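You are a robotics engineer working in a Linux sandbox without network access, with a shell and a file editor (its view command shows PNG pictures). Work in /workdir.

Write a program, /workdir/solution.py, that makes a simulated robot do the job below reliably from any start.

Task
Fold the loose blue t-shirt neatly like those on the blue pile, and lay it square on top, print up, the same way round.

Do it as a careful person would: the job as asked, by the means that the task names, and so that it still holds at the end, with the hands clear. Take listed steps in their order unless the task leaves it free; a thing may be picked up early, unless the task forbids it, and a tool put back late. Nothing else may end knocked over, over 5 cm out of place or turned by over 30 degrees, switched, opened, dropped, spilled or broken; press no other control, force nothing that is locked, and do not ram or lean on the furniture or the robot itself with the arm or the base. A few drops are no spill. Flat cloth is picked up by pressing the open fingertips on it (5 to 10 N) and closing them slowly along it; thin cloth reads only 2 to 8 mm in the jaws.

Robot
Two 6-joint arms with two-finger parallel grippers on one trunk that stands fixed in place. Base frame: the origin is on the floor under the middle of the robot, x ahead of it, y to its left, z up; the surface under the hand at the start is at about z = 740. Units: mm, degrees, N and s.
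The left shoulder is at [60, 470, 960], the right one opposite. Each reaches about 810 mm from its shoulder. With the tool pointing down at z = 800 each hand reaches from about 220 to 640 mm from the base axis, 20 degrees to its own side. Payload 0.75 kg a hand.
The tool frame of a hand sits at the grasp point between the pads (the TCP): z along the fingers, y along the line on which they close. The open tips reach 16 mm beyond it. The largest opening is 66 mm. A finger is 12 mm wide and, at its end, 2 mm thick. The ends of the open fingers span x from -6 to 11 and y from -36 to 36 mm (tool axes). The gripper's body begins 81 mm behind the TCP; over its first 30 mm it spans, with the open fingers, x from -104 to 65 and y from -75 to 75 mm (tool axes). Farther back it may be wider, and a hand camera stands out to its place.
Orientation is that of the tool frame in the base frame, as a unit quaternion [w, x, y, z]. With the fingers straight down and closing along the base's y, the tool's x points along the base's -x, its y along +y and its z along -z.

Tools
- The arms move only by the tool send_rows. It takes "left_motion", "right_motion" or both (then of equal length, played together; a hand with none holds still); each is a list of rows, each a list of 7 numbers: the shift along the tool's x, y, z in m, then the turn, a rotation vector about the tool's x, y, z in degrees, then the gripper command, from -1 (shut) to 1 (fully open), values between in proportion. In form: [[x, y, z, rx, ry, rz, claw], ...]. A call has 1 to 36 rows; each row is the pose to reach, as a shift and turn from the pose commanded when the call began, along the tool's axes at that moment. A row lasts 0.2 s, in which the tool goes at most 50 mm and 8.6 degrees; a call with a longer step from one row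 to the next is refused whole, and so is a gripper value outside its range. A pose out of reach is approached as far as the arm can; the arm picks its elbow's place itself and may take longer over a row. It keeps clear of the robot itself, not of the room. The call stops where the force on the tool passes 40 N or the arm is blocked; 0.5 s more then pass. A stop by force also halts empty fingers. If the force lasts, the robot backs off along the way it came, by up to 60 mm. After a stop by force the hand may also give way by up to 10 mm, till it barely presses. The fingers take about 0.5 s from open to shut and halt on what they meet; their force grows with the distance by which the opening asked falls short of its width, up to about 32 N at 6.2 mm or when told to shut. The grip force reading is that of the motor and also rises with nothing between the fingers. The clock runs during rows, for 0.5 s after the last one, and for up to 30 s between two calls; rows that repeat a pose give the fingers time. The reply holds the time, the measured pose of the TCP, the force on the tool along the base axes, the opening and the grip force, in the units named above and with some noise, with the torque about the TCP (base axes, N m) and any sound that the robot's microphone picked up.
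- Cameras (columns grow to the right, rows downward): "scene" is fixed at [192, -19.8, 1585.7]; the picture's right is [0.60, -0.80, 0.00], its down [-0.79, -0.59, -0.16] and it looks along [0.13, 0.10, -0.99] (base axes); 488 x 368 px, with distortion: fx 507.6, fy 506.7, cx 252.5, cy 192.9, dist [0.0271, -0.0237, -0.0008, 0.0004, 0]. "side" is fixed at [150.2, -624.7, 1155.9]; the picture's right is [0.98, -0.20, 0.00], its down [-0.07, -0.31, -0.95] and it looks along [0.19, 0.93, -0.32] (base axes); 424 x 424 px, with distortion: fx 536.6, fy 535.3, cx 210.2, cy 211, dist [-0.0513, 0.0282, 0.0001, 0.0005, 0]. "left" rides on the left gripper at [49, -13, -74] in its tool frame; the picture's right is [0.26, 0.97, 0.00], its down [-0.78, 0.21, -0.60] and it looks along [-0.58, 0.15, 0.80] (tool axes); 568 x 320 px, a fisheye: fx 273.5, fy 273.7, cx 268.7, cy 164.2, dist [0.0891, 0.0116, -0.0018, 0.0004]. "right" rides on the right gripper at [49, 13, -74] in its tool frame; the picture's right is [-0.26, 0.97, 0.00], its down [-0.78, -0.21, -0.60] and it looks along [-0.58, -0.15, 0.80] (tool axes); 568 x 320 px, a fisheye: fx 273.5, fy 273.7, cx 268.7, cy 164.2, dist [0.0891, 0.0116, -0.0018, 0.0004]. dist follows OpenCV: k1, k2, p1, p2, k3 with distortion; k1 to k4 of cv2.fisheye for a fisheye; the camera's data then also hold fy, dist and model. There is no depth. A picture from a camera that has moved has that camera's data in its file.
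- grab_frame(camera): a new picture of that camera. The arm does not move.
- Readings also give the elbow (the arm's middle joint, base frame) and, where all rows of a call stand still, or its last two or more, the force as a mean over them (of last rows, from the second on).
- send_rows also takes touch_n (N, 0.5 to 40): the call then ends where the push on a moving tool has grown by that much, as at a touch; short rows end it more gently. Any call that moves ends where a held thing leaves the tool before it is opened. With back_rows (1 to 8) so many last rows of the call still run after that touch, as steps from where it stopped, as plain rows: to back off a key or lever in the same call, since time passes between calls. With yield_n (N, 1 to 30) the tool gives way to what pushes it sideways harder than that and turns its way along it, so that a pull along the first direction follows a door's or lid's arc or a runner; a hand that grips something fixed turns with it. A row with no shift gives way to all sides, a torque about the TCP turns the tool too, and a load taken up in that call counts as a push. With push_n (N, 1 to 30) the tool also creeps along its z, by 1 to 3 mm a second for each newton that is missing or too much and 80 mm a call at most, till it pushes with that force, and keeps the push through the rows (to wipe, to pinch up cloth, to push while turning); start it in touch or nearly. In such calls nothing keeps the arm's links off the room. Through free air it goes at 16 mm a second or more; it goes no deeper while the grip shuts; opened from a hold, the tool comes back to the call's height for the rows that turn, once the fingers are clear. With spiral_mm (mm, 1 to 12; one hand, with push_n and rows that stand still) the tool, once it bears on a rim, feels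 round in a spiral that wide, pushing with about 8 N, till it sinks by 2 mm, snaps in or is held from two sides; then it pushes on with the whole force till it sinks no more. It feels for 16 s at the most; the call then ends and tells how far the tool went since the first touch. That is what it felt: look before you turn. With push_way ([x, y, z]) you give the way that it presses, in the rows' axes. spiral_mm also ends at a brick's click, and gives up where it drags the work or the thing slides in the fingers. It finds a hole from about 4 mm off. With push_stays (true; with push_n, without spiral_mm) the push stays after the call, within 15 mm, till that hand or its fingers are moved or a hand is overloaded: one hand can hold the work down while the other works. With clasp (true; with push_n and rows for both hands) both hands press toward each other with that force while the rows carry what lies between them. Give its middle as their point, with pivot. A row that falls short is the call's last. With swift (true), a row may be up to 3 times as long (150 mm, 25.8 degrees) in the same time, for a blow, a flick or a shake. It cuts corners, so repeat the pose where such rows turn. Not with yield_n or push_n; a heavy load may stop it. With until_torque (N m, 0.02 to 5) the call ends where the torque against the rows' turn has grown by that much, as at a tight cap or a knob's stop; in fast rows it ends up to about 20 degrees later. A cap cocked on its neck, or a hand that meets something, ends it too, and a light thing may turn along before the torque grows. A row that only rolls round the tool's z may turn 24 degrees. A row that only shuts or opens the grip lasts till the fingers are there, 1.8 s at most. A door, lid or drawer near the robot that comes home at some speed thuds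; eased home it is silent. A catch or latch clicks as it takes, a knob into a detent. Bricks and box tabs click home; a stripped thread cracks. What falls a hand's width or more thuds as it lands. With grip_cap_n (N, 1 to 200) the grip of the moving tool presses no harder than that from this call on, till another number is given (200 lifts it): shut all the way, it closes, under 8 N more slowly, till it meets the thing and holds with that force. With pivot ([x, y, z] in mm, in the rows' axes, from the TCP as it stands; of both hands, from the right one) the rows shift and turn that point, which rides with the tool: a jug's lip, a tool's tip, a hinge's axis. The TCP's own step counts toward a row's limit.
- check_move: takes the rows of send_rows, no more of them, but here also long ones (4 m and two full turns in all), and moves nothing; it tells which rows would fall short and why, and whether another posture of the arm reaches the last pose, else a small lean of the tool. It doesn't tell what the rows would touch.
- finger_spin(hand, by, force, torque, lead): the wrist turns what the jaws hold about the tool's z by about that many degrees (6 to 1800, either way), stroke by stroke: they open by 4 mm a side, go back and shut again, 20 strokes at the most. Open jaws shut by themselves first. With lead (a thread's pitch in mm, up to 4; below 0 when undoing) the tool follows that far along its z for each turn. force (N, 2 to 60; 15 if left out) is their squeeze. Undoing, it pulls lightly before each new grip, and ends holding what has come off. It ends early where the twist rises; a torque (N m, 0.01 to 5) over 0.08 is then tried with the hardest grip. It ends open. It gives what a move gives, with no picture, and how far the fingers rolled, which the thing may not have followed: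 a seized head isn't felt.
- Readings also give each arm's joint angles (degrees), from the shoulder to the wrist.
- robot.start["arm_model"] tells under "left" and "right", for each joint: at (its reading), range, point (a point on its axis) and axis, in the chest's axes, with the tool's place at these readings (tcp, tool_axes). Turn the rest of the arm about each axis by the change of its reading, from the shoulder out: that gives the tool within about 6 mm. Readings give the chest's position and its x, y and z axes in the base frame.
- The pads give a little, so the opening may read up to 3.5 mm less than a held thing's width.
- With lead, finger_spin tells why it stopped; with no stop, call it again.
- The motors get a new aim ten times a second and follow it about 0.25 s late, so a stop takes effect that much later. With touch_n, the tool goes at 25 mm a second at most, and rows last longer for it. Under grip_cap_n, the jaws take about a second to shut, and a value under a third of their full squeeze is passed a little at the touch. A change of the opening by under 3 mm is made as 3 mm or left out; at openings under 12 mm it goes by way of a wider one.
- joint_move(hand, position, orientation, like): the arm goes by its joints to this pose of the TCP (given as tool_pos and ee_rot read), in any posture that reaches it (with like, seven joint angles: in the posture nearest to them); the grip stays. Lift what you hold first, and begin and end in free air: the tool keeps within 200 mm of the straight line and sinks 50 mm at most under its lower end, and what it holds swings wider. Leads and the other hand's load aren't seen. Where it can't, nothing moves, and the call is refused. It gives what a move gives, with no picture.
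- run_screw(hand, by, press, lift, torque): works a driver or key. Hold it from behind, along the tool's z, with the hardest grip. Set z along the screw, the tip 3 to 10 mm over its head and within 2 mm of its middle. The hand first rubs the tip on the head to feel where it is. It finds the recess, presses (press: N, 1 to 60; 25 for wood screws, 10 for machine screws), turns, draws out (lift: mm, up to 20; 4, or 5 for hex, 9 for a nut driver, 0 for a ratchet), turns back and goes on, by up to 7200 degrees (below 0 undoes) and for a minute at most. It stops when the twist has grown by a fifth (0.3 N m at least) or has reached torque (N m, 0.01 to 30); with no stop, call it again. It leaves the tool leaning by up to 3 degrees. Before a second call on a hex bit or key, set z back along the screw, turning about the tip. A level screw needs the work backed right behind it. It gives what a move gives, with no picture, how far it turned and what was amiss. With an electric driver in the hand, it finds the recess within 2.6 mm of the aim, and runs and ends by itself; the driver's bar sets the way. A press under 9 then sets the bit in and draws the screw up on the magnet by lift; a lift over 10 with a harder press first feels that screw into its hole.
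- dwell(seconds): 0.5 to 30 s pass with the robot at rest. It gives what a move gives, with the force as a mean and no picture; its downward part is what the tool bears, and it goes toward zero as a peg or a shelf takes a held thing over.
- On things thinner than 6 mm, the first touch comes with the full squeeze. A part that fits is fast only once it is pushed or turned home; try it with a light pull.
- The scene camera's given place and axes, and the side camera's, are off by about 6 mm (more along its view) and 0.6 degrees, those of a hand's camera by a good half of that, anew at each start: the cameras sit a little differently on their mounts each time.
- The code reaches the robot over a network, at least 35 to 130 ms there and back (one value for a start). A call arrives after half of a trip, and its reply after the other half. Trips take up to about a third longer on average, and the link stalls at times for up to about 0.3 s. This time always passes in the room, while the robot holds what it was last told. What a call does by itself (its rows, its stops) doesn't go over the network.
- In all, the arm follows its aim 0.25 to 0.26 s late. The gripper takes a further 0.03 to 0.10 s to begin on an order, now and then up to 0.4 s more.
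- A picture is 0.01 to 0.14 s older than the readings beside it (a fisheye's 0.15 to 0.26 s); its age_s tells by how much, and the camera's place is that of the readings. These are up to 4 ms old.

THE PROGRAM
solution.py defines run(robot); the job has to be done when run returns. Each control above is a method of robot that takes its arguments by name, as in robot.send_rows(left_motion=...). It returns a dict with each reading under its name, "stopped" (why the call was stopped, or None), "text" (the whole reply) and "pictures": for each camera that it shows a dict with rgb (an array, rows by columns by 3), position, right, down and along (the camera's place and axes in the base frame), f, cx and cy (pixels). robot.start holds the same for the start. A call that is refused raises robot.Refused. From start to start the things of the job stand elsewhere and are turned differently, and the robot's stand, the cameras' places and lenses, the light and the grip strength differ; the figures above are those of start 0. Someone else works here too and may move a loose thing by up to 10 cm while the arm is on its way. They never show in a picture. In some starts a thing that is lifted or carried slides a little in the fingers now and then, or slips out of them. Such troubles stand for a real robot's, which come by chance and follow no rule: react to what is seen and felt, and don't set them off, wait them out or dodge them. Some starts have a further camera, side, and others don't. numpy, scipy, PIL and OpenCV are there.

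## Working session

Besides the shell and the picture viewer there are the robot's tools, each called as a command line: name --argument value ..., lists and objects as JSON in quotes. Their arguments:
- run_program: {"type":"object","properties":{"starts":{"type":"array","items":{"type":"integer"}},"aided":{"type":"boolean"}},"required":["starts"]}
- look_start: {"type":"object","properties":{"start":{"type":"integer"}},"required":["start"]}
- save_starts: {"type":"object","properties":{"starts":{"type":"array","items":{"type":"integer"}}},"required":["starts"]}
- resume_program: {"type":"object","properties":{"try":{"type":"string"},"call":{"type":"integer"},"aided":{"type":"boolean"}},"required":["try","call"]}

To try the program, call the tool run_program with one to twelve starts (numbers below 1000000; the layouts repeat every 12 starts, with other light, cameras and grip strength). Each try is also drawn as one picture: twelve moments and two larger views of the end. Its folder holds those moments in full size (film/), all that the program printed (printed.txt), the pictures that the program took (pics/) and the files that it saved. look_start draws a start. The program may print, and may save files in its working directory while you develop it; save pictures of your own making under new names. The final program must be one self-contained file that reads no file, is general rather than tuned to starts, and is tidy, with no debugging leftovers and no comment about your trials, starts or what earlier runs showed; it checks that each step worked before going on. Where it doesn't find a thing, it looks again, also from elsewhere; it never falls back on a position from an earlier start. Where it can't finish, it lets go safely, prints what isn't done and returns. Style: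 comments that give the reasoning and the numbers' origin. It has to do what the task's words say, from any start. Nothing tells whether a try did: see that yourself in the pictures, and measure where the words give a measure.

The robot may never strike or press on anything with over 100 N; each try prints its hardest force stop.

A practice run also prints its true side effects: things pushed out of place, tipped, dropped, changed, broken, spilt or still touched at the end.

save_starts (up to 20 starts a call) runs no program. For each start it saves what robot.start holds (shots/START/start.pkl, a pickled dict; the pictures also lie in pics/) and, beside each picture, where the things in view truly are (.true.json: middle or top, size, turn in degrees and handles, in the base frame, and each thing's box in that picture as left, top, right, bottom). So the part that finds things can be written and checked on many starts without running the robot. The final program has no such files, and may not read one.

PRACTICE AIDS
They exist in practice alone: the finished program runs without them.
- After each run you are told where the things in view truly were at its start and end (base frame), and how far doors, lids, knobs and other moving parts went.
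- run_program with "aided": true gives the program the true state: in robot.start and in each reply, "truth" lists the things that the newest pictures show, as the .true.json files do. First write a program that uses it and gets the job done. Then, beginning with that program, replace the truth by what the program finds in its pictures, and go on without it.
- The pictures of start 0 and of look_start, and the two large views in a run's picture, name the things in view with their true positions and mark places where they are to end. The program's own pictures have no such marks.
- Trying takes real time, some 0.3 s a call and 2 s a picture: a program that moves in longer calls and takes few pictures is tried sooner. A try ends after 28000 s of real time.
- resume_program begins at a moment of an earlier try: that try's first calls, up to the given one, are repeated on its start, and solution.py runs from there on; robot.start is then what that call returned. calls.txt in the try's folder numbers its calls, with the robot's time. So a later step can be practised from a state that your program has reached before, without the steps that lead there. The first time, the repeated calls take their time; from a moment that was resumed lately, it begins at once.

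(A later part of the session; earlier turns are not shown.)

```bash
cd /workdir && sed -n 1,420p solution.py
```

```text
"""Folds the loose t-shirt like those on the pile, and lays it square on top of them.

The shirt lies face down with its hem toward the robot. Each side is turned in by its cuff, and
both hands lay the collar end over the hem, which brings the print up. Only the left hand reaches
the pile, and a folded shirt falls open if one hand lifts it. So that hand tows it: first round on
the table, to head like the pile, then up onto the pile, and last square with the pile's edges.

Cloth is only ever pulled, since it buckles when pushed. Lengths are in mm, angles in degrees.
"""
import re

import cv2
import numpy as np
from scipy import ndimage
from scipy.spatial.transform import Rotation as Rot

HANDS = ('left', 'right')
SIDE = {'left': 1, 'right': -1}
TABLE = 740.0           # its height in the base frame
CLOTH = TABLE + 4       # top of the flat shirt: two layers of 2 mm


class Trouble(Exception):
    """A step did not work; the text says which."""


# ---------------------------------------------------------------- geometry

def unit(angle):
    return np.array([np.cos(np.radians(angle)), np.sin(np.radians(angle)), 0.0])


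def bearing(v):
    return float(np.degrees(np.arctan2(v[1], v[0])))


class Frame:
    """Axes on the table: a runs along the heading, l to the left of it."""

    def __init__(self, origin, heading):
        self.origin = np.array([origin[0], origin[1], 0.0])
        self.heading = float(heading)
        self.axes = np.array([unit(heading), unit(heading + 90), [0, 0, 1]])

    def __call__(self, a, l, z=0.0):
        return self.origin + np.stack(np.broadcast_arrays(a, l, z), -1) @ self.axes

    def local(self, points):
        return (np.asarray(points)[..., :2] - self.origin[:2]) @ self.axes[:2, :2].T

    def moved(self, a, l, turn=0.0):
        return Frame(self(a, l), self.heading + turn)

    def shifted(self, by):
        return Frame(self.origin[:2] + by[:2], self.heading)


# -------------------------------------------------------------------- arms

SHOULDER = {h: np.array([60.0, 470.0 * SIDE[h], 960.0]) for h in HANDS}
TIP = np.array([2.0, 0.0, 16.0])    # middle of the fingertips, tool axes
CAMERA = np.array([49.0, -13.0, -74.0]) - TIP       # the left hand's camera, from there
# Corners of the gripper's body, camera and fingers, tool axes.
HULL = np.array([(x, y, -81) for x in (-37, 25) for y in (-73, 73)]
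                + [(61, y, z) for y in (-25, 25) for z in (-62, -86)] + [(-104, y, -81) for y in (-20, 20)]
                + [(x, y, -55) for x in (-25, 25) for y in (-37, 37)]
                + [(0, y, 16) for y in (-20, 20)], float)
SHORTFALL = re.compile(r'(left|right) hand out of reach.*?row (\d+).*?short by ([\d.]+) mm and ([\d.]+)')


def posture(azimuth, tilt=0.0):
    """Fingers down, leaning by tilt toward azimuth and closing level across it."""
    return Rot.from_euler('ZY', [azimuth, 180 - tilt], degrees=True)


def tilt_of(rot):
    return np.degrees(np.arccos(np.clip(-rot.apply([0, 0, 1])[2], -1, 1)))


def in_reach(hand, tip, rot, spare=0.0):
    """The wrist lies 216 mm behind the tips, on two links of 303 mm.

    The shoulder joint ends with the upper arm 9 degrees above level; 2 more are kept.
    """
    wrist = tip - rot.apply([2, 0, 216]) - SHOULDER[hand]
    far = np.linalg.norm(wrist) + spare
    return far <= 594 and np.degrees(np.arccos(far / 606) + np.arcsin(wrist[2] / far)) >= 11


def reached(hand, tip, rot, spare):
    """The pose nearest to this one that is in reach: it leans out first, then falls short.

    At 48 degrees the hand's camera comes down to the level of the tips.
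    """
    out = bearing(tip - SHOULDER[hand])
    while not in_reach(hand, tip, rot, spare if tilt_of(rot) < 40 else 0):
        if tilt_of(rot) < 48:
            rot = Rot.from_rotvec(unit(out - 90) * np.radians(0.5)) * rot
        else:
            tip = tip - unit(out)
    return tip, rot


def level_posture(hand, tip, azimuth, least=0, spare=6):
    """Posture in which both fingertips meet the table at tip, or None if there is none."""
    for tilt in range(least, 43, 2):
        if in_reach(hand, np.r_[tip[:2], TABLE - 10], posture(azimuth, tilt), spare):
            return posture(azimuth, tilt)
    return None


def base_gap(hand, tip, rot):
    """Room between the hand and the robot's base plate (x < 175, z < 830) or the round foot under its shoulder."""
    points = tip + rot.apply(HULL - TIP)
    foot = np.linalg.norm(np.c_[points[:, :2] - SHOULDER[hand][:2], (points[:, 2] - 865).clip(0)], axis=1) - 95
    return np.minimum(np.maximum(points[:, 0] - 175, points[:, 2] - 830), foot).min()


def pose(hand, tip, rot, opening=0, spare=0):
    """The nearest pose that is in reach and keeps the 13 mm from the base that the robot asks for."""
    for _ in range(3):
        while base_gap(hand, tip, rot) < 13:
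            tip = tip + [1, 0, 0]
        tip, rot = reached(hand, tip, rot, spare)
    return tip, rot, opening


def claw(opening):
    return -1.0 if opening <= 0 else min(1.0, opening / 33 - 1)


class Arms:
    """Moves the fingertips through absolute poses: (place, rotation, opening in mm)."""

    def __init__(self, robot):
        self.robot = robot
        self.last = robot.start
        self.goal = {h: (self.tip(h), self.rot(h), 66) for h in HANDS}
        self.scene_error = np.zeros(3)      # where the hands find things, less where the scene camera shows them

    def rot(self, hand):
        w, x, y, z = self.last[hand + '_ee_rot']
        return Rot.from_quat([x, y, z, w])

    def tip(self, hand):
        return np.array(self.last[hand + '_tool_pos']) + self.rot(hand).apply(TIP)

    def lag(self, hand):
        """How far the soft arm rests from its command."""
        return self.tip(hand) - self.goal[hand][0]

    def width(self, hand):
        return self.last[hand + '_gripper_width']

    def press(self, hand):
        return self.last[hand + '_contact_force'][2]

    def picture(self, camera):
        reply = self.robot.grab_frame(camera=camera)
        picture = reply['pictures'][camera]
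        return dict(picture, position=picture['position'] + self.scene_error) if camera == 'scene' else picture

    def nudge(self, hand, by=(0, 0, 0), opening=None):
        tip, rot, old = self.goal[hand]
        return tip + by, rot, old if opening is None else opening

    def play(self, paths, **options):
        """Runs the hands' lists of poses together, cut into rows of lawful length."""
        count = max(len(path) for path in paths.values())
        rows, at = {h: [] for h in paths}, {h: self.goal[h] for h in paths}
        for i in range(count):
            to = {h: path[min(i, len(path) - 1)] for h, path in paths.items()}
            turns = {h: (to[h][1] * at[h][1].inv()).as_rotvec() for h in paths}
            # A row may go 50 mm and 8.6 degrees. In a turn the TCP goes up to 3 mm farther than the tips.
            parts = 1 + int(max(max(np.linalg.norm(to[h][0] - at[h][0]) / 46,
                                    np.degrees(np.linalg.norm(turns[h])) / 8.4) for h in paths))
            for h in paths:
                rows[h] += [(at[h][0] + (to[h][0] - at[h][0]) * u, Rot.from_rotvec(turns[h] * u) * at[h][1], to[h][2])
                            for u in np.arange(1, parts + 1) / parts]
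            at = to
        done = self.send({h: rows[h][:36] for h in paths}, options)
        if any(rows[h][done:] for h in paths):
            self.play({h: rows[h][done:] for h in paths}, **options)

    def send(self, rows, options):
        """One call. Gives how many rows were run, since a row that falls short is a call's last."""
        motions = {}
        for h, poses in rows.items():
            tip0, rot0, _ = self.goal[h]
            back, tcp0 = rot0.inv(), tip0 - rot0.apply(TIP)
            motions[h + '_motion'] = [[*(back.apply(tip - rot.apply(TIP) - tcp0) / 1000).tolist(),
                                       *(back * rot).as_rotvec(degrees=True).tolist(), claw(opening)]
                                      for tip, rot, opening in poses]
        self.last = self.robot.send_rows(**motions, **options)
        short = SHORTFALL.findall(self.last['text'])
        done = min([int(row) for _, row, _, _ in short] + [len(poses) for poses in rows.values()])
        for h, poses in rows.items():
            self.goal[h] = poses[done - 1]
        # Rows count from the pose commanded. After a shortfall or a stop, that is about where the hand is.
        for h, _, millimetres, degrees in short:
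            tip, rot, opening = self.goal[h]
            self.goal[h] = (self.tip(h) if float(millimetres) > 5 else tip,
                            self.rot(h) if float(degrees) > 1 else rot, opening)
        if self.last['stopped']:
            for h in rows:
                self.rebase(h)
            raise Trouble('a move was stopped: ' + self.last['stopped'])
        return done

    def rebase(self, hand):
        self.goal[hand] = self.tip(hand), self.rot(hand), self.goal[hand][2]

    def park(self, hands=HANDS):
        """High up and aside, where the hands hide nothing of the shirt from the scene camera."""
        self.play({h: [(np.array([300.0, 540.0 * SIDE[h], 995.0]), posture(-50 * SIDE[h]), self.goal[h][2])]
                   for h in hands})
        # Here a hand rests within 9 mm and 2 degrees of its command. More is left over from a stop.
        for h in hands:
            if np.linalg.norm(self.lag(h)) > 10 or (self.rot(h) * self.goal[h][1].inv()).magnitude() > np.radians(2.5):
                self.rebase(h)

    def clear(self):
        """Lets go of everything, lifts the hands straight off the cloth and parks them."""
        low = [h for h in HANDS if self.tip(h)[2] < 900]
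        if low:
            let_go(self, low, 44)
        self.park()


def let_go(arms, hands, opening, lift=90, away=None):
    """Opens and lifts the hands. One that presses is eased first, or its opening fingers would snag.

    The finger on the cloth would push up a ridge as it opens, so a hand that has laid cloth down
    moves away from it meanwhile, by the vector given: a little more than that finger's stroke.
    """
    # Each step is a share of the way away, a height and an opening.
    if away:
        steps = [(0, 0, 16), (0.3, 0, 16), (0.6, 0, (16 + opening) / 2), (0.9, 4, opening)]
    else:
        steps, away = [(0, 0, opening)], dict.fromkeys(hands, 0)
    steps = [(0, 0, None), *steps, (1, 20, opening), (1, lift, opening)]
    ease = {h: np.clip(arms.lag(h)[2] - 5, 0, 15) for h in hands}
    arms.play({h: [pose(h, *arms.nudge(h, u * away[h] + np.array([0, 0, ease[h] + up]), width))
                   for u, up, width in steps] for h in hands})


# ------------------------------------------------------------------ seeing

def mirrored(half):
    return np.array(half + [(a, -l) for a, l in half[::-1]], float)


# Outline of the flat shirt from the middle of its hem, as the cameras measure it: hem corner,
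# armpit, the cuff's two ends, shoulder, collar, neck.
SHIRT = mirrored([(0, 166.5), (262, 166), (250, 203), (344, 253), (405, 138), (436, 68), (448, 53),
                  (437, 25), (434, 0)])
# The same with both sides folded in: hem corner, shoulder corner, collar, neck.
STRIP = mirrored([(0, 87), (420, 89), (423, 78), (439, 56), (429, 25), (428, 0)])


def project(picture, points):
    """Columns and rows of base-frame points, by OpenCV's two lens models."""
    rays = points - np.asarray(picture['position'])
    x, y, z = (rays @ np.asarray(picture[axis]) for axis in ('right', 'down', 'along'))
    k = np.asarray(picture.get('dist', [0] * 5), float)
    if picture.get('model') == 'fisheye':
        r = np.hypot(x, y) + 1e-9
        t = np.arctan2(r, z)
        scale = t * np.polyval([k[3], k[2], k[1], k[0], 1], t * t) / r
        u, v, seen = x * scale, y * scale, t < 1.35
    else:
        x, y = x / np.maximum(z, 1), y / np.maximum(z, 1)
        r2 = x * x + y * y
        scale = np.polyval([k[4], k[1], k[0], 1], r2)
        u = x * scale + 2 * k[2] * x * y + k[3] * (r2 + 2 * x * x)
        v = y * scale + k[2] * (r2 + 2 * y * y) + 2 * k[3] * x * y
        seen = (z > 1) & (r2 < 1.2)
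    return (np.where(seen, picture['cx'] + picture['f'] * u, -1e4).astype('f4'),
            np.where(seen, picture['cy'] + picture.get('fy', picture['f']) * v, -1e4).astype('f4'))


def colours(picture):
    """Red, green and blue, and the warmth: red against green, which changes little with light and shadow."""
    red, green, blue = np.moveaxis(cv2.GaussianBlur(np.ascontiguousarray(picture['rgb'], 'f4'), (0, 0), 0.9), 2, 0)
    return red, green, blue, (red - green) / (red + green + 10)


def evidence(picture):
    """+1 for blue cloth with its print, -1 for the table, 0 for the grey robot, which may hide either."""
    red, green, blue, warmth = colours(picture)
    # The cloth's warmth is about -0.3, the robot's 0 and the table's 0.1.
    cloth = ndimage.binary_opening(warmth < -0.11, np.ones((3, 3)))
    # The white lettering counts too, also where it runs over an edge. Its strokes are this wide.
    stroke = 12 if picture.get('model') == 'fisheye' else 4
    letters = (warmth < 0.02) & (green > 130) & (red > 120) & ndimage.binary_dilation(cloth, iterations=stroke)
    # The fingers mirror the table, but with less than half of its pink.
    pink = np.percentile(warmth, 85).clip(0.06, 0.16)
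    table = np.maximum(np.clip(4 * warmth / pink - 1.8, 0, 1), green > 170)
    # The rainbow's red and yellow are much deeper than that pink.
    paint = (red > green + 10) & ((red > 1.8 * green + 10) | (green > 1.35 * blue + 10))
    table[ndimage.binary_dilation(paint, iterations=stroke // 3)] = 0
    return np.where(ndimage.binary_fill_holes(cloth | letters), 1, -table).astype('f4')


def plan_view(picture, image, frame, z, size, step):
    """image as it lies on the level z, within size of the frame's origin; rows run along a."""
    ticks = np.arange(-size, size + step / 2, step)
    a, l = np.meshgrid(ticks, ticks, indexing='ij')
    return cv2.remap(image, *project(picture, frame(a, l, z)), cv2.INTER_LINEAR), a, l


def drawn(corners, cells):
    """The polygon with these corners (row, column) as a square image."""
    sixteenths = np.round(corners[:, ::-1] * 16).astype('i4')
    return cv2.fillPoly(np.zeros((cells, cells), 'u1'), [sixteenths], 1, cv2.LINE_8, 4)


def match(picture, outline, frame, at, size, reach, turns, step, z=TABLE + 2, focus=None, skip=0):
    """The frame, up to reach away and turned about the point at, in which outline fits best.

    Also gives the share of the evidence that agrees (1 is all). With focus, what lies within
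    that distance of at counts most. skip names a side (1 is the left) that is left out.
    """
    size, reach = round(size / step) * step, round(reach / step) * step
    middle = frame.moved(*at)
    seen, a, l = plan_view(picture, evidence(picture), middle, z, size, step)
    if focus:
        seen *= np.exp(-(a * a + l * l) / (2 * focus ** 2)).astype('f4')
    seen[skip * (l + at[1]) > 60] = 0
    # Without both cloth and table in view there is no edge to go by.
    if min(seen.clip(0, 1).sum(), -seen.clip(-1, 0).sum()) < 0.03 * np.abs(seen).sum() + 1:
        return frame, 0.0
    cells, best = round(2 * (size + reach) / step) + 1, None
    for turn in turns:
        shape = drawn((Frame((0, 0), turn)(*(outline - at).T)[:, :2] + size + reach) / step, cells)
        score = cv2.matchTemplate(shape.astype('f4') * 2 - 1, seen, cv2.TM_CCORR) / np.abs(seen).sum()
        shifts = reach - np.arange(len(score)) * step
        # Along a straight edge all shifts fit alike, so the smallest is preferred.
        merit = score - 0.01 * (shifts[:, None] ** 2 + shifts ** 2) / reach ** 2 - (3e-5 * turn ** 2 if focus else 0)
        i, j = np.unravel_index(merit.argmax(), merit.shape)
        if best is None or merit[i, j] > best[0]:
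            best = merit[i, j], float(score[i, j]), middle.moved(shifts[i], shifts[j], turn)
    return best[2].moved(-at[0], -at[1]), best[1]


def locate(picture, outline, frame, reach, turn=16, z=TABLE + 2, skip=0):
    """Where the shirt, with this outline, has got to from frame: first roughly, then finely."""
    middle = (outline[:, 0].max() / 2, 0)
    size, step = middle[0] + 65, 3 if reach <= 60 else 5
    turns = np.arange(-turn, turn + 1, step - 1)
    frame, _ = match(picture, outline, frame, middle, size + reach / 3, reach, turns, step, z, skip=skip)
    frame, fit = match(picture, outline, frame, middle, size, 3 * step, np.arange(-3, 3.1, 0.5), 1.5, z, skip=skip)
    # A true outline agrees with nearly all of the evidence; a sleeve out of place costs a tenth.
    if fit < 0.85:
        raise Trouble('the shirt does not lie as it should')
    return frame


def silhouette(picture, outline, frame, z=TABLE + 8):
    """The true rim, in frame's axes, of cloth that has about this outline.

    Not every scene camera sees the whole table; where it sees nothing, the outline stands in.
    Folded edges are round and stand out most about 8 mm over the table.
    """
    middle = np.array([outline[:, 0].max() / 2, 0])
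    seen, _, _ = plan_view(picture, evidence(picture), frame.moved(*middle), z, 330, 1)
    expected = drawn(outline - middle + 330, len(seen)) > 0
    hidden = ndimage.binary_dilation(ndimage.binary_opening(seen == 0, np.ones((15, 15))), iterations=4)
    pieces, _ = ndimage.label(np.where(hidden, expected, seen > 0))
    if not pieces[expected].any():
        raise Trouble('the shirt is not in its place')
    piece = (pieces == np.bincount(pieces[expected & (pieces > 0)]).argmax()).astype('u1')
    rim = max(cv2.findContours(piece, cv2.RETR_EXTERNAL, cv2.CHAIN_APPROX_NONE)[0], key=len)
    return rim[:, 0, ::-1] + middle - 330


def rainbow(picture, frame, z, turns=range(-24, 25)):
    """The frame of the print, from the middle of the rainbow's base to its crown, in a folded shirt's axes."""
    green, warmth = (plan_view(picture, image, frame.moved(90, 0), z, 159, 1.5)[0] for image in colours(picture)[1::2])
    # The table is warm too, but has no cloth or grey hand on both sides of it.
    cool = ndimage.binary_opening(warmth < 0.02, np.ones((5, 5))).cumsum(axis=1)
    # The thin white lettering is blurred into the blue, but is paler and brighter than that.
    cloth = warmth < -0.11
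    letters = (warmth > 0.6 * np.median(warmth[cloth])) & (green > 1.1 * np.median(green[cloth]))
    printed = ((warmth > 0.06) | letters) & (cool > 0) & (cool < cool[:, -1:])
    cells, best = np.moveaxis(np.mgrid[-51:52, -51:52] * 1.5, 0, -1), (0, None)
    for turn in turns:
        # The warm arcs fill half a ring from 22 to 50 mm. The lettering is a band of 116 by 17 mm below it.
        a, l = np.moveaxis(Frame((0, 0), turn).local(cells), -1, 0)
        ring = np.clip(a / 1.5 + 0.5, 0, 1) * (abs(np.hypot(a, l) - 36) < 14)
        shape = ring + np.clip((8.5 - abs(a + 29.5)) / 1.5 + 0.5, 0, 1) * (abs(l) < 58)
        around = (a > -46) & (np.hypot(a.clip(0), l) < 64)
        score = cv2.matchTemplate(printed.astype('f4'), (2 * shape - around).astype('f4'), cv2.TM_CCORR)
        score = ndimage.gaussian_filter(score, 1) / ring.sum()
        i, j = np.unravel_index(score.argmax(), score.shape)
        if score[i, j] > best[0]:
            best = score[i, j], Frame((i * 1.5 + 7.5, j * 1.5 - 82.5), turn)
    if best[0] < 0.2:       # a whole print scores about 1
        raise Trouble('the print does not show')
    return best[1]


def edge_beyond(picture, frame, span, lanes, z=TABLE + 8, last=False):
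    """Where, within span, the cloth first or last ends along each lane l. Lanes that an arm hides are left out."""
    steps = np.arange(*span)
    seen = cv2.remap(evidence(picture), *project(picture, frame(steps, lanes[:, None], z)), cv2.INTER_LINEAR)
    # An end is cloth with bare table right behind it.
    table = ndimage.minimum_filter1d(seen < -0.3, 8, axis=1)
    ends = (seen[:, :-10] > 0) & (seen[:, 1:-9] <= 0) & table[:, 10:]
    clear = ends.any(axis=1)
    found = ends.cumsum(axis=1).argmax(axis=1) if last else ends.argmax(axis=1)
    return lanes[clear], steps[found[clear]] + 0.5


def line_through(xs, ys, ends, wish):
    """The best line's values at the two ends. Where too little shows, it is taken to lie as wished."""
    share = (xs - ends[0]) / (ends[1] - ends[0])
    return np.linalg.lstsq(np.r_[np.c_[1 - share, share], 0.5 * np.eye(2)], np.r_[ys, 0.5 * wish], rcond=None)[0]
```

```bash
cd /workdir && sed -n 420,800p solution.py
```

```text
def side_at(rim, side, a, span=25):
    """How far the rim (in a frame's axes) lies to that side of the axis, round a."""
    near = rim[(abs(rim[:, 0] - a) < span) & (side * rim[:, 1] > 0)]
    if len(near) < span:
        raise Trouble('an edge of the shirt is missing')
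    return float(np.median(side * near[:, 1]))


def centred(frame, rim, stations):
    """frame, moved onto the line midway between the rim's sides at these two distances along it."""
    near, far = [(side_at(rim, 1, a) - side_at(rim, -1, a)) / 2 for a in stations]
    return frame.moved(stations[0], near, bearing((stations[1] - stations[0], far - near))).moved(-stations[0], 0)


def near_end(rim):
    """How far along a frame's axis the rim begins."""
    return np.median(rim[(abs(rim[:, 1]) < 60) & (rim[:, 0] < 100), 0])


def look_down(arms, place, heading=0):
    """A picture from straight above this place; the left camera looks down when its hand leans by 45 degrees.

    It looks between the open fingers, which leave about 300 mm free along the heading.
    """
    rot = posture(90 + heading, -45)
    tip = np.r_[place[:2], 1130] - rot.apply(CAMERA)
    # Coming always from the same side, the joints' play lies the same way in each picture.
    arms.play({'left': [pose('left', tip + (40, -40, -30), posture(80 + heading, -37), 66),
                        pose('left', tip, rot, 66)]})
    return arms.picture('left')


def find(arms, outline, frame, reach, turn=16, z=TABLE + 2):
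    """Locates the shirt in the scene camera's picture, or else in one from the left hand. Gives that picture too."""
    try:
        picture = arms.picture('scene')
        return locate(picture, outline, frame, reach, turn, z), picture
    except Trouble:
        picture = look_down(arms, frame(outline[:, 0].max() / 2, 0))
        arms.park(['left'])
        return locate(picture, outline, frame, reach, turn + 12, z), picture


# ---------------------------------------------------------------- gripping

class Spot:
    """A place at the cloth's edge, and how a hand stands over it.

    The joints' readings are off by a centimetre or two at the tips, differently in each posture.
    The hand's camera shares that error, so a close-up of the spot gives the frame in which this
    hand, in this posture, truly meets it.

    The jaws close across the outline at its point edge, one finger bite millimetres on the cloth.
    The tips meet something at the height top, and the outline lies at the height z. The hand leans
    by least degrees or more, and hovers higher by thick. It is rolled by roll degrees so that the
    outer finger reaches the table beside thick cloth. A straight edge tells only the offset across it.
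    """

    def __init__(self, hand, outline, frame, edge, azimuth, opening, bite,
                 top=CLOTH, z=TABLE + 2, least=0, thick=0, roll=1, straight=False):
        self.hand, self.outline, self.frame, self.edge = hand, outline, frame, np.array(edge, float)
        self.azimuth, self.opening, self.top, self.z = azimuth, opening, top, z
        self.least, self.thick, self.roll, self.straight = least, thick, roll, straight
        across = unit(azimuth + 90)[:2]
        self.inward = across * np.sign(across @ (outline.mean(axis=0) - self.edge))
        self.at = self.edge + (bite - opening / 2) * self.inward
        self.rot, self.lag, self.rise, self.got = None, np.zeros(3), 0.0, None

    def place(self, z=0.0):
        return self.frame(*self.at, z)

    def stand(self, spare=4):
        """Chooses the posture. Far out, the hand turns toward its arm's line, along which it can lean."""
        if self.rot is not None and in_reach(self.hand, self.place(TABLE - 10), self.rot):
            return
        wish = self.frame.heading + self.azimuth
        toward = np.sign(bearing(self.place() - SHOULDER[self.hand]) - wish)
        options = [(turn, level_posture(self.hand, self.place(), wish + toward * turn, self.least, spare))
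                   for turn in range(0, 36, 5)]
        options = [(turn + tilt_of(rot), turn, rot) for turn, rot in options if rot is not None]
        if not options:
            raise Trouble('a place to grip is out of reach')
        _, turn, self.rot = min(options, key=lambda option: option[0])
        self.azimuth += toward * turn

    def above(self, heights):
        self.stand()
        rot = Rot.from_rotvec(unit(self.frame.heading + bearing(self.inward) - 90) * np.radians(self.roll)) * self.rot
        levels = [self.top + self.rise + up + self.thick * (up > 20) for up in heights]
        return [pose(self.hand, self.place(z) - self.lag, rot, self.opening) for z in levels]

    def look(self, arms):
        """Moves the frame to where the hand's camera sees the outline. Gives how far that was."""
        frame, fit = match(arms.picture(self.hand), self.outline, self.frame, self.edge, 80, 36,
                           range(-12, 13, 2), 1, z=self.z + self.rise, focus=40)
        shift = frame(*self.edge) - self.frame(*self.edge)
        if self.straight:
            inward = self.inward @ self.frame.axes[:2]
            shift = inward * (inward @ shift)
        if fit < 0.7:
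            raise Trouble('the cloth is not where it was seen')
        self.frame = self.frame.shifted(shift)
        return np.linalg.norm(shift)


def sight(arms, spot, approach):
    """Hovers over the spot until its place, as this hand reads it, has settled."""
    for _ in range(3):
        arms.play({spot.hand: spot.above(approach)})
        if spot.look(arms) < 14:
            break
        approach = approach[-1:]
    return spot.frame(*spot.edge)


def softness(hand, tip):
    """How many millimetres the arm gives for each newton. That grows with the square of its stretch."""
    return np.clip(np.linalg.norm((tip - SHOULDER[hand])[:2]) / 530, 0.48, 1.05) ** 2


def press_down(arms, hands, force):
    """Lowers the hands until they read that force.

    Friction alone can read nearly as much. So the arm must also have given by 8 mm, or the reading
    have grown by 7 N on the way down; failing both, it must come to 6 N more.
    """
    first = {h: arms.press(h) for h in hands}
    for _ in range(14):
        borne = {h: arms.lag(h)[2] > 8 or arms.press(h) > first[h] + 7 for h in hands}
        short = {h: force - arms.press(h) for h in hands}
        short = {h: n for h, n in short.items() if n > (1.5 if borne[h] else -6) and arms.lag(h)[2] < 18}
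        if not short:
            return
        arms.play({h: [pose(h, *arms.nudge(h, (0, 0, -softness(h, arms.tip(h)) * np.clip(n, 3.5, 7))))]
                   for h, n in short.items()})


def easing(arms, hand):
    """How far to raise a pressing hand before it shuts: the tips' friction adds twice the push to the force read."""
    soft = softness(hand, arms.tip(hand))
    return np.clip(min(min(soft, 0.6) * (arms.press(hand) - 13), arms.lag(hand)[2] - 8 * soft), 0, 4)


def back_off(arms, spots):
    """On the way up a hand trails its command by as much as 20 mm, so it is sent well above the cloth."""
    let_go(arms, [s.hand for s in spots], spots[0].opening, 55 + spots[0].thick)


def touch(arms, spots, force, within, approach):
    """Sets the open tips on the spots, by the hands' cameras.

    The camera looks at a slant, so a wrong height puts the cloth in a wrong place. The look from
    above is therefore checked by one taken in touch, where the height is known.
    """
    arms.play({s.hand: s.above(approach) for s in spots})
    for s in spots:
        if s.look(arms) > 30:       # nearly as far as one look searches
            sight(arms, s, approach[-1:])
        # Pressing makes the tips skid about 2 mm away from the shoulder.
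        s.lag = arms.lag(s.hand) * [1, 1, 0] + 2 * unit(bearing(s.place() - SHOULDER[s.hand]))
    for slack in (1, 1.3, 2, 3):
        arms.play({s.hand: s.above((22, 12, 3, -7 * softness(s.hand, s.place()))) for s in spots})
        press_down(arms, [s.hand for s in spots], force)
        again = []
        for s in spots:
            s.rise, s.lag = arms.tip(s.hand)[2] - s.top, arms.lag(s.hand) * [1, 1, 0]
            if not s.thick:
                s.look(arms)
            miss = (s.above([0])[0][0] - arms.goal[s.hand][0])[:2]
            if np.linalg.norm(miss) > within * slack:
                again.append(s)
        spots = again
        if not spots:
            return
        back_off(arms, spots)
    raise Trouble('the cloth could not be aimed at')


def pinch(arms, spots, within=6, thinnest=1.0, give=0):
    """Presses the open tips on the spots and shuts them; a hand that got nothing tries again.

    The tips are set within so many millimetres of their places, and move inward by give as they shut.
    """
    approach, stops = (90, 50, 24), 0
    for force in (12, 13, 14, 14):      # as read; some of it is the joints' friction
        touch(arms, spots, force, within, approach)
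        approach = (24,)
        for s in spots:
            s.got = s.frame.local(arms.tip(s.hand))
        ease = {s.hand: easing(arms, s.hand) + 3 * stops for s in spots}
        try:
            arms.play({s.hand: [arms.nudge(s.hand, np.r_[give * s.inward, ease[s.hand]] @ s.frame.axes, 0)]
                       for s in spots}, grip_cap_n=25)
            # A row that also moves does not wait for the fingers.
            if give or any(ease.values()):
                arms.play({s.hand: [arms.goal[s.hand]] * 4 for s in spots})
        except Trouble:
            # A fingertip has snagged, and the stop has halted the fingers: begin again.
            back_off(arms, spots)
            stops += 1
            continue
        # Empty jaws read 0; one fold of this cloth reads more than 1 mm.
        spots = [s for s in spots if arms.width(s.hand) < thinnest]
        if not spots:
            return
        # A hand is truly rolled by up to 6 degrees from its reading, so one finger may have hovered.
        # Shutting draws the hand toward the other one, which bore the load.
        for s in spots:
            drawn_in = (s.frame.local(arms.tip(s.hand)) - s.got) @ s.inward - give
            s.at, s.roll = s.at + 3 * s.inward, s.roll + (5 if drawn_in > 0 else -5)
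        back_off(arms, spots)
    raise Trouble('the cloth could not be pinched')


def unmoved(arms, outline, frame, within, z=TABLE + 2):
    """Checks that nobody has shifted the shirt since it was seen in frame. The hands may hide most of it."""
    middle = (outline[:, 0].max() / 2, 0)
    now, fit = match(arms.picture('scene'), outline, frame, middle, middle[0] + 100, 110, (-8, -4, 0, 4, 8), 4, z)
    if fit > 0.85 and np.linalg.norm(now(*middle) - frame(*middle)) > within:
        raise Trouble('the shirt was moved')


# ----------------------------------------------------------------- folding

# Half the width at the hem and at the shoulder. The shirts on the pile are 189 mm wide; towing fans the
# halves out by a few millimetres, and the sleeves make the shoulder end spread again after the fold.
HALF_WIDTHS = np.array([90, 83])
SHOULDER_AT = 424       # from the hem to where a side fold meets the shoulder
SHIFTED = 120           # how far to search, since someone may move the shirt by 100 mm
LEAD = 6                # the tow onto the pile shifts the upper half on the lower, so it is laid this far to the left
# The way of the shoulder corners in the half fold, as distance from the hem and height. A higher arc
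# lets the sleeves swing out, and a lower one drags the lower half along. It ends 50 mm short.
HALF_FOLD = np.array([(400, 12), (398, 60), (390, 105), (340, 114), (200, 110), (139, 105),
                      (114, 92), (98, 60), (90, 30)], float)
# Cloth grips cloth better than the table, so the upper half is lifted off the lower before it is moved on.
# Each step is a share of the move, a give toward the fold that keeps the cloth slack, and a height.
HOP = [(0, 8, 30), (0, 20, 62), (0.5, 22, 68), (1, 24, 62), (1, 8, 30), (1, 0, 0)]


def hand_on(side):
    return 'left' if side > 0 else 'right'


def dragged(frame, held, pull, spread, middle=240):
    """Where cloth gets to when its point held is pulled along: a plate with even friction.

    The middle of its weight lies so far along its axis, and the weight a mean of spread from there.
    """
    for _ in range(6):
        arm, step = frame(*held) - frame(middle, 0), pull / 6
        turn = np.degrees(np.cross(arm, step)[2] / (spread ** 2 + arm @ arm))
        frame = Frame(frame(*held) + step, frame.heading + turn).moved(-held[0], -held[1])
    return frame


def drag(arms, hand, pull, turn):
    tip, rot, _ = arms.goal[hand]
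    arms.play({hand: [pose(hand, tip + pull * u, Rot.from_euler('z', turn * u, degrees=True) * rot)
                      for u in np.linspace(0, 1, 3 + int(np.linalg.norm(pull) / 15))]})


def mirror(point, line):
    """Where point gets to by a fold along the line through two points."""
    across = unit(bearing(line[1] - line[0]) + 90)[:2]
    return point - 2 * across * (across @ (point - line[0]))


def side_fold(widths, side):
    return np.c_[(0, SHOULDER_AT), side * widths]


def fold_side(arms, frame, outline, side, widths, centre):
    """Turns one side over the back by its cuff; the rest of that side follows like a page.

    widths are those to be left at the hem and at the shoulder. With centre, the shirt is first
    pulled by that cuff to the middle between the arms.
    """
    hand = hand_on(side)
    # Across the cuff, one finger 11 mm off the cloth and one 23 mm on it. More stays curled up.
    cuff = Spot(hand, SHIRT, frame, (315, 237.5 * side), 28 * side, 34, 23)
    pinch(arms, [cuff])
    unmoved(arms, outline, frame, 14)
    held, offset = cuff.got + 17 * cuff.inward, cuff.frame.origin - frame.origin
    arms.play({hand: [pose(hand, cuff.frame(*cuff.got, CLOTH + cuff.rise + 10), cuff.rot)]})
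    pull = np.array([0, -frame(SHOULDER_AT, 0)[1] / 1.1, 0])    # the shirt turns a little as it comes
    if centre and side * pull[1] > 15:
        goal = dragged(frame, held, pull, 155)
        drag(arms, hand, pull, goal.heading - frame.heading)
        frame = locate(arms.picture('scene'), outline, goal, 60)

    # The cloth needs 14 mm to turn up into the jaws, and the fold is laid 13 mm wide. An arc only 32 mm high,
    # ending 7 mm toward the collar, keeps the side taut, so that the fold rolls right down to the hem.
    # The cuff is let go 18 mm up, clear of the layers under it, and the second one a sleeve's thickness higher.
    start, begun = arms.goal[hand][0], bearing(arms.goal[hand][1].apply([-1, 0, 0]))
    end = mirror(held, side_fold(widths, side)) + (7, (14 + 13) * side)
    end = frame(*end, CLOTH + cuff.rise + 18 + 4 * centre) + offset
    arms.play({hand: [pose(hand, start + (end - start) * (1 - np.cos(u * np.pi)) / 2 + [0, 0, 32 * np.sin(u * np.pi)],
                           posture(begun + (frame.heading - 28 * side - begun) * u))
                      for u in np.linspace(0, 1, 17)]})

    # A fold can be drawn in but not pushed out. That is why it is laid wide, and now drawn in by sight.
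    for tries in range(3):
        picture = arms.picture('scene')
        frame = locate(picture, outline, frame, 30, skip=side)
        a, width = edge_beyond(picture, frame.moved(0, 0, 90 * side), (50, 220), -side * np.arange(20, 400))
        lies = line_through(-side * a, width, (0, SHOULDER_AT), widths)
        pull = mirror(held, side_fold(np.minimum(lies, widths), side)) - mirror(held, side_fold(lies, side))
        if (lies - widths).max() < 6 or tries == 2:
            break
        drag(arms, hand, pull @ frame.axes[:2] * min(1, 25 / np.linalg.norm(pull)), 0)
    let_go(arms, [hand], 34)
    arms.park([hand])
    # The hands' errors are their own, so the mean of both cuffs' offsets is that of the scene camera.
    learnt = offset / 2 if centre else offset
    arms.scene_error += learnt
    return frame.shifted(learnt), lies


def one_side_folded(side, widths):
    """The outline with that side folded in, to these widths from the hem to the shoulder."""
    return np.r_[np.c_[np.linspace(0, SHOULDER_AT, len(widths)), widths], SHIRT[5:]] * [1, side]


def fold_first_side(arms):
    # The search spans all the table on which both hands can work.
    frame, _ = find(arms, SHIRT, Frame((220, 0), 0), 200, 48)
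    # A hand reaches across the shirt only if it lies toward that hand's side.
    side = 1 if frame(330, 0)[1] > 0 else -1
    return side, *fold_side(arms, frame, SHIRT, side, HALF_WIDTHS, False)


def fold_second_side(arms, side, frame, lies):
    """Folds the side opposite to this one, so far that the two together leave the right width."""
    outline = one_side_folded(side, lies)
    frame, picture = find(arms, outline, frame, SHIFTED)
    frame = locate(picture, SHIRT, frame, 9, 2, skip=side)
    rim = silhouette(picture, outline, frame)
    first = np.array([side_at(rim, side, a) for a in (40, 200, 360)])
    widths = np.clip(2 * HALF_WIDTHS - first[[0, 2]], HALF_WIDTHS - (5, 2), HALF_WIDTHS + 4)
    return fold_side(arms, frame, one_side_folded(side, first), -side, widths, True)[0]


def find_strip(arms, frame):
    """The frame of the shirt with both sides folded (origin at the middle of the hem), and its rim."""
    frame, picture = find(arms, STRIP, frame, SHIFTED, z=TABLE + 8)
    for _ in range(2):
        rim = silhouette(picture, STRIP, frame)
        frame = centred(frame, rim, (70, 360)).moved(near_end(rim), 0)
    rim = silhouette(picture, STRIP, frame)
    return frame, rim


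def off_station(frame, spare, margin=0):
    """By how many millimetres the strip misses the place where both hands can fold it in half.

    Leaning as far as it may, a hand reaches 712 mm from its shoulder, of which 24 are kept for
    its error. At the hem it must keep off the base plate.
    """
    far = max(np.linalg.norm((frame(410, 80 * SIDE[h]) - SHOULDER[h])[:2]) for h in HANDS) - 688 + margin
    near = 175 - min(frame(0, l)[0] for l in (-80, 80))
    return np.linalg.norm(np.maximum([far + spare, near + spare, 3 * (abs(frame.heading) - 9) + spare], 0))


def draw_back(arms, frame, margin):
    """Pulls the strip by a corner of the hem until its far end is in reach. Pushed cloth would buckle."""
    frame, rim = find_strip(arms, frame)
    for _ in range(3):
        if off_station(frame, 0, margin) < 2:
            break
        # Of the pulls that lead away from the cloth, the shortest that leaves 9 mm to spare.
        plans = [(side, length * unit(frame.heading + side * slant)) for side in (1, -1)
                 for length in range(10, 130, 5) for slant in range(90, 201, 10)]
        side, pull = min(plans, key=lambda plan: 0.1 * np.linalg.norm(plan[1])
                         + off_station(dragged(frame, (35, 80 * plan[0]), plan[1], 125), 9, margin))
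        goal, width = dragged(frame, (35, 80 * side), pull, 125), side_at(rim, side, 35)
        if off_station(goal, 0, margin) > off_station(frame, 0, margin) - 2:
            break
        corner = Spot(hand_on(side), rim, frame, (35, width * side), -180 * side, 36, 24,
                      z=TABLE + 6, least=16, roll=2, straight=True)
        pinch(arms, [corner], within=9)
```

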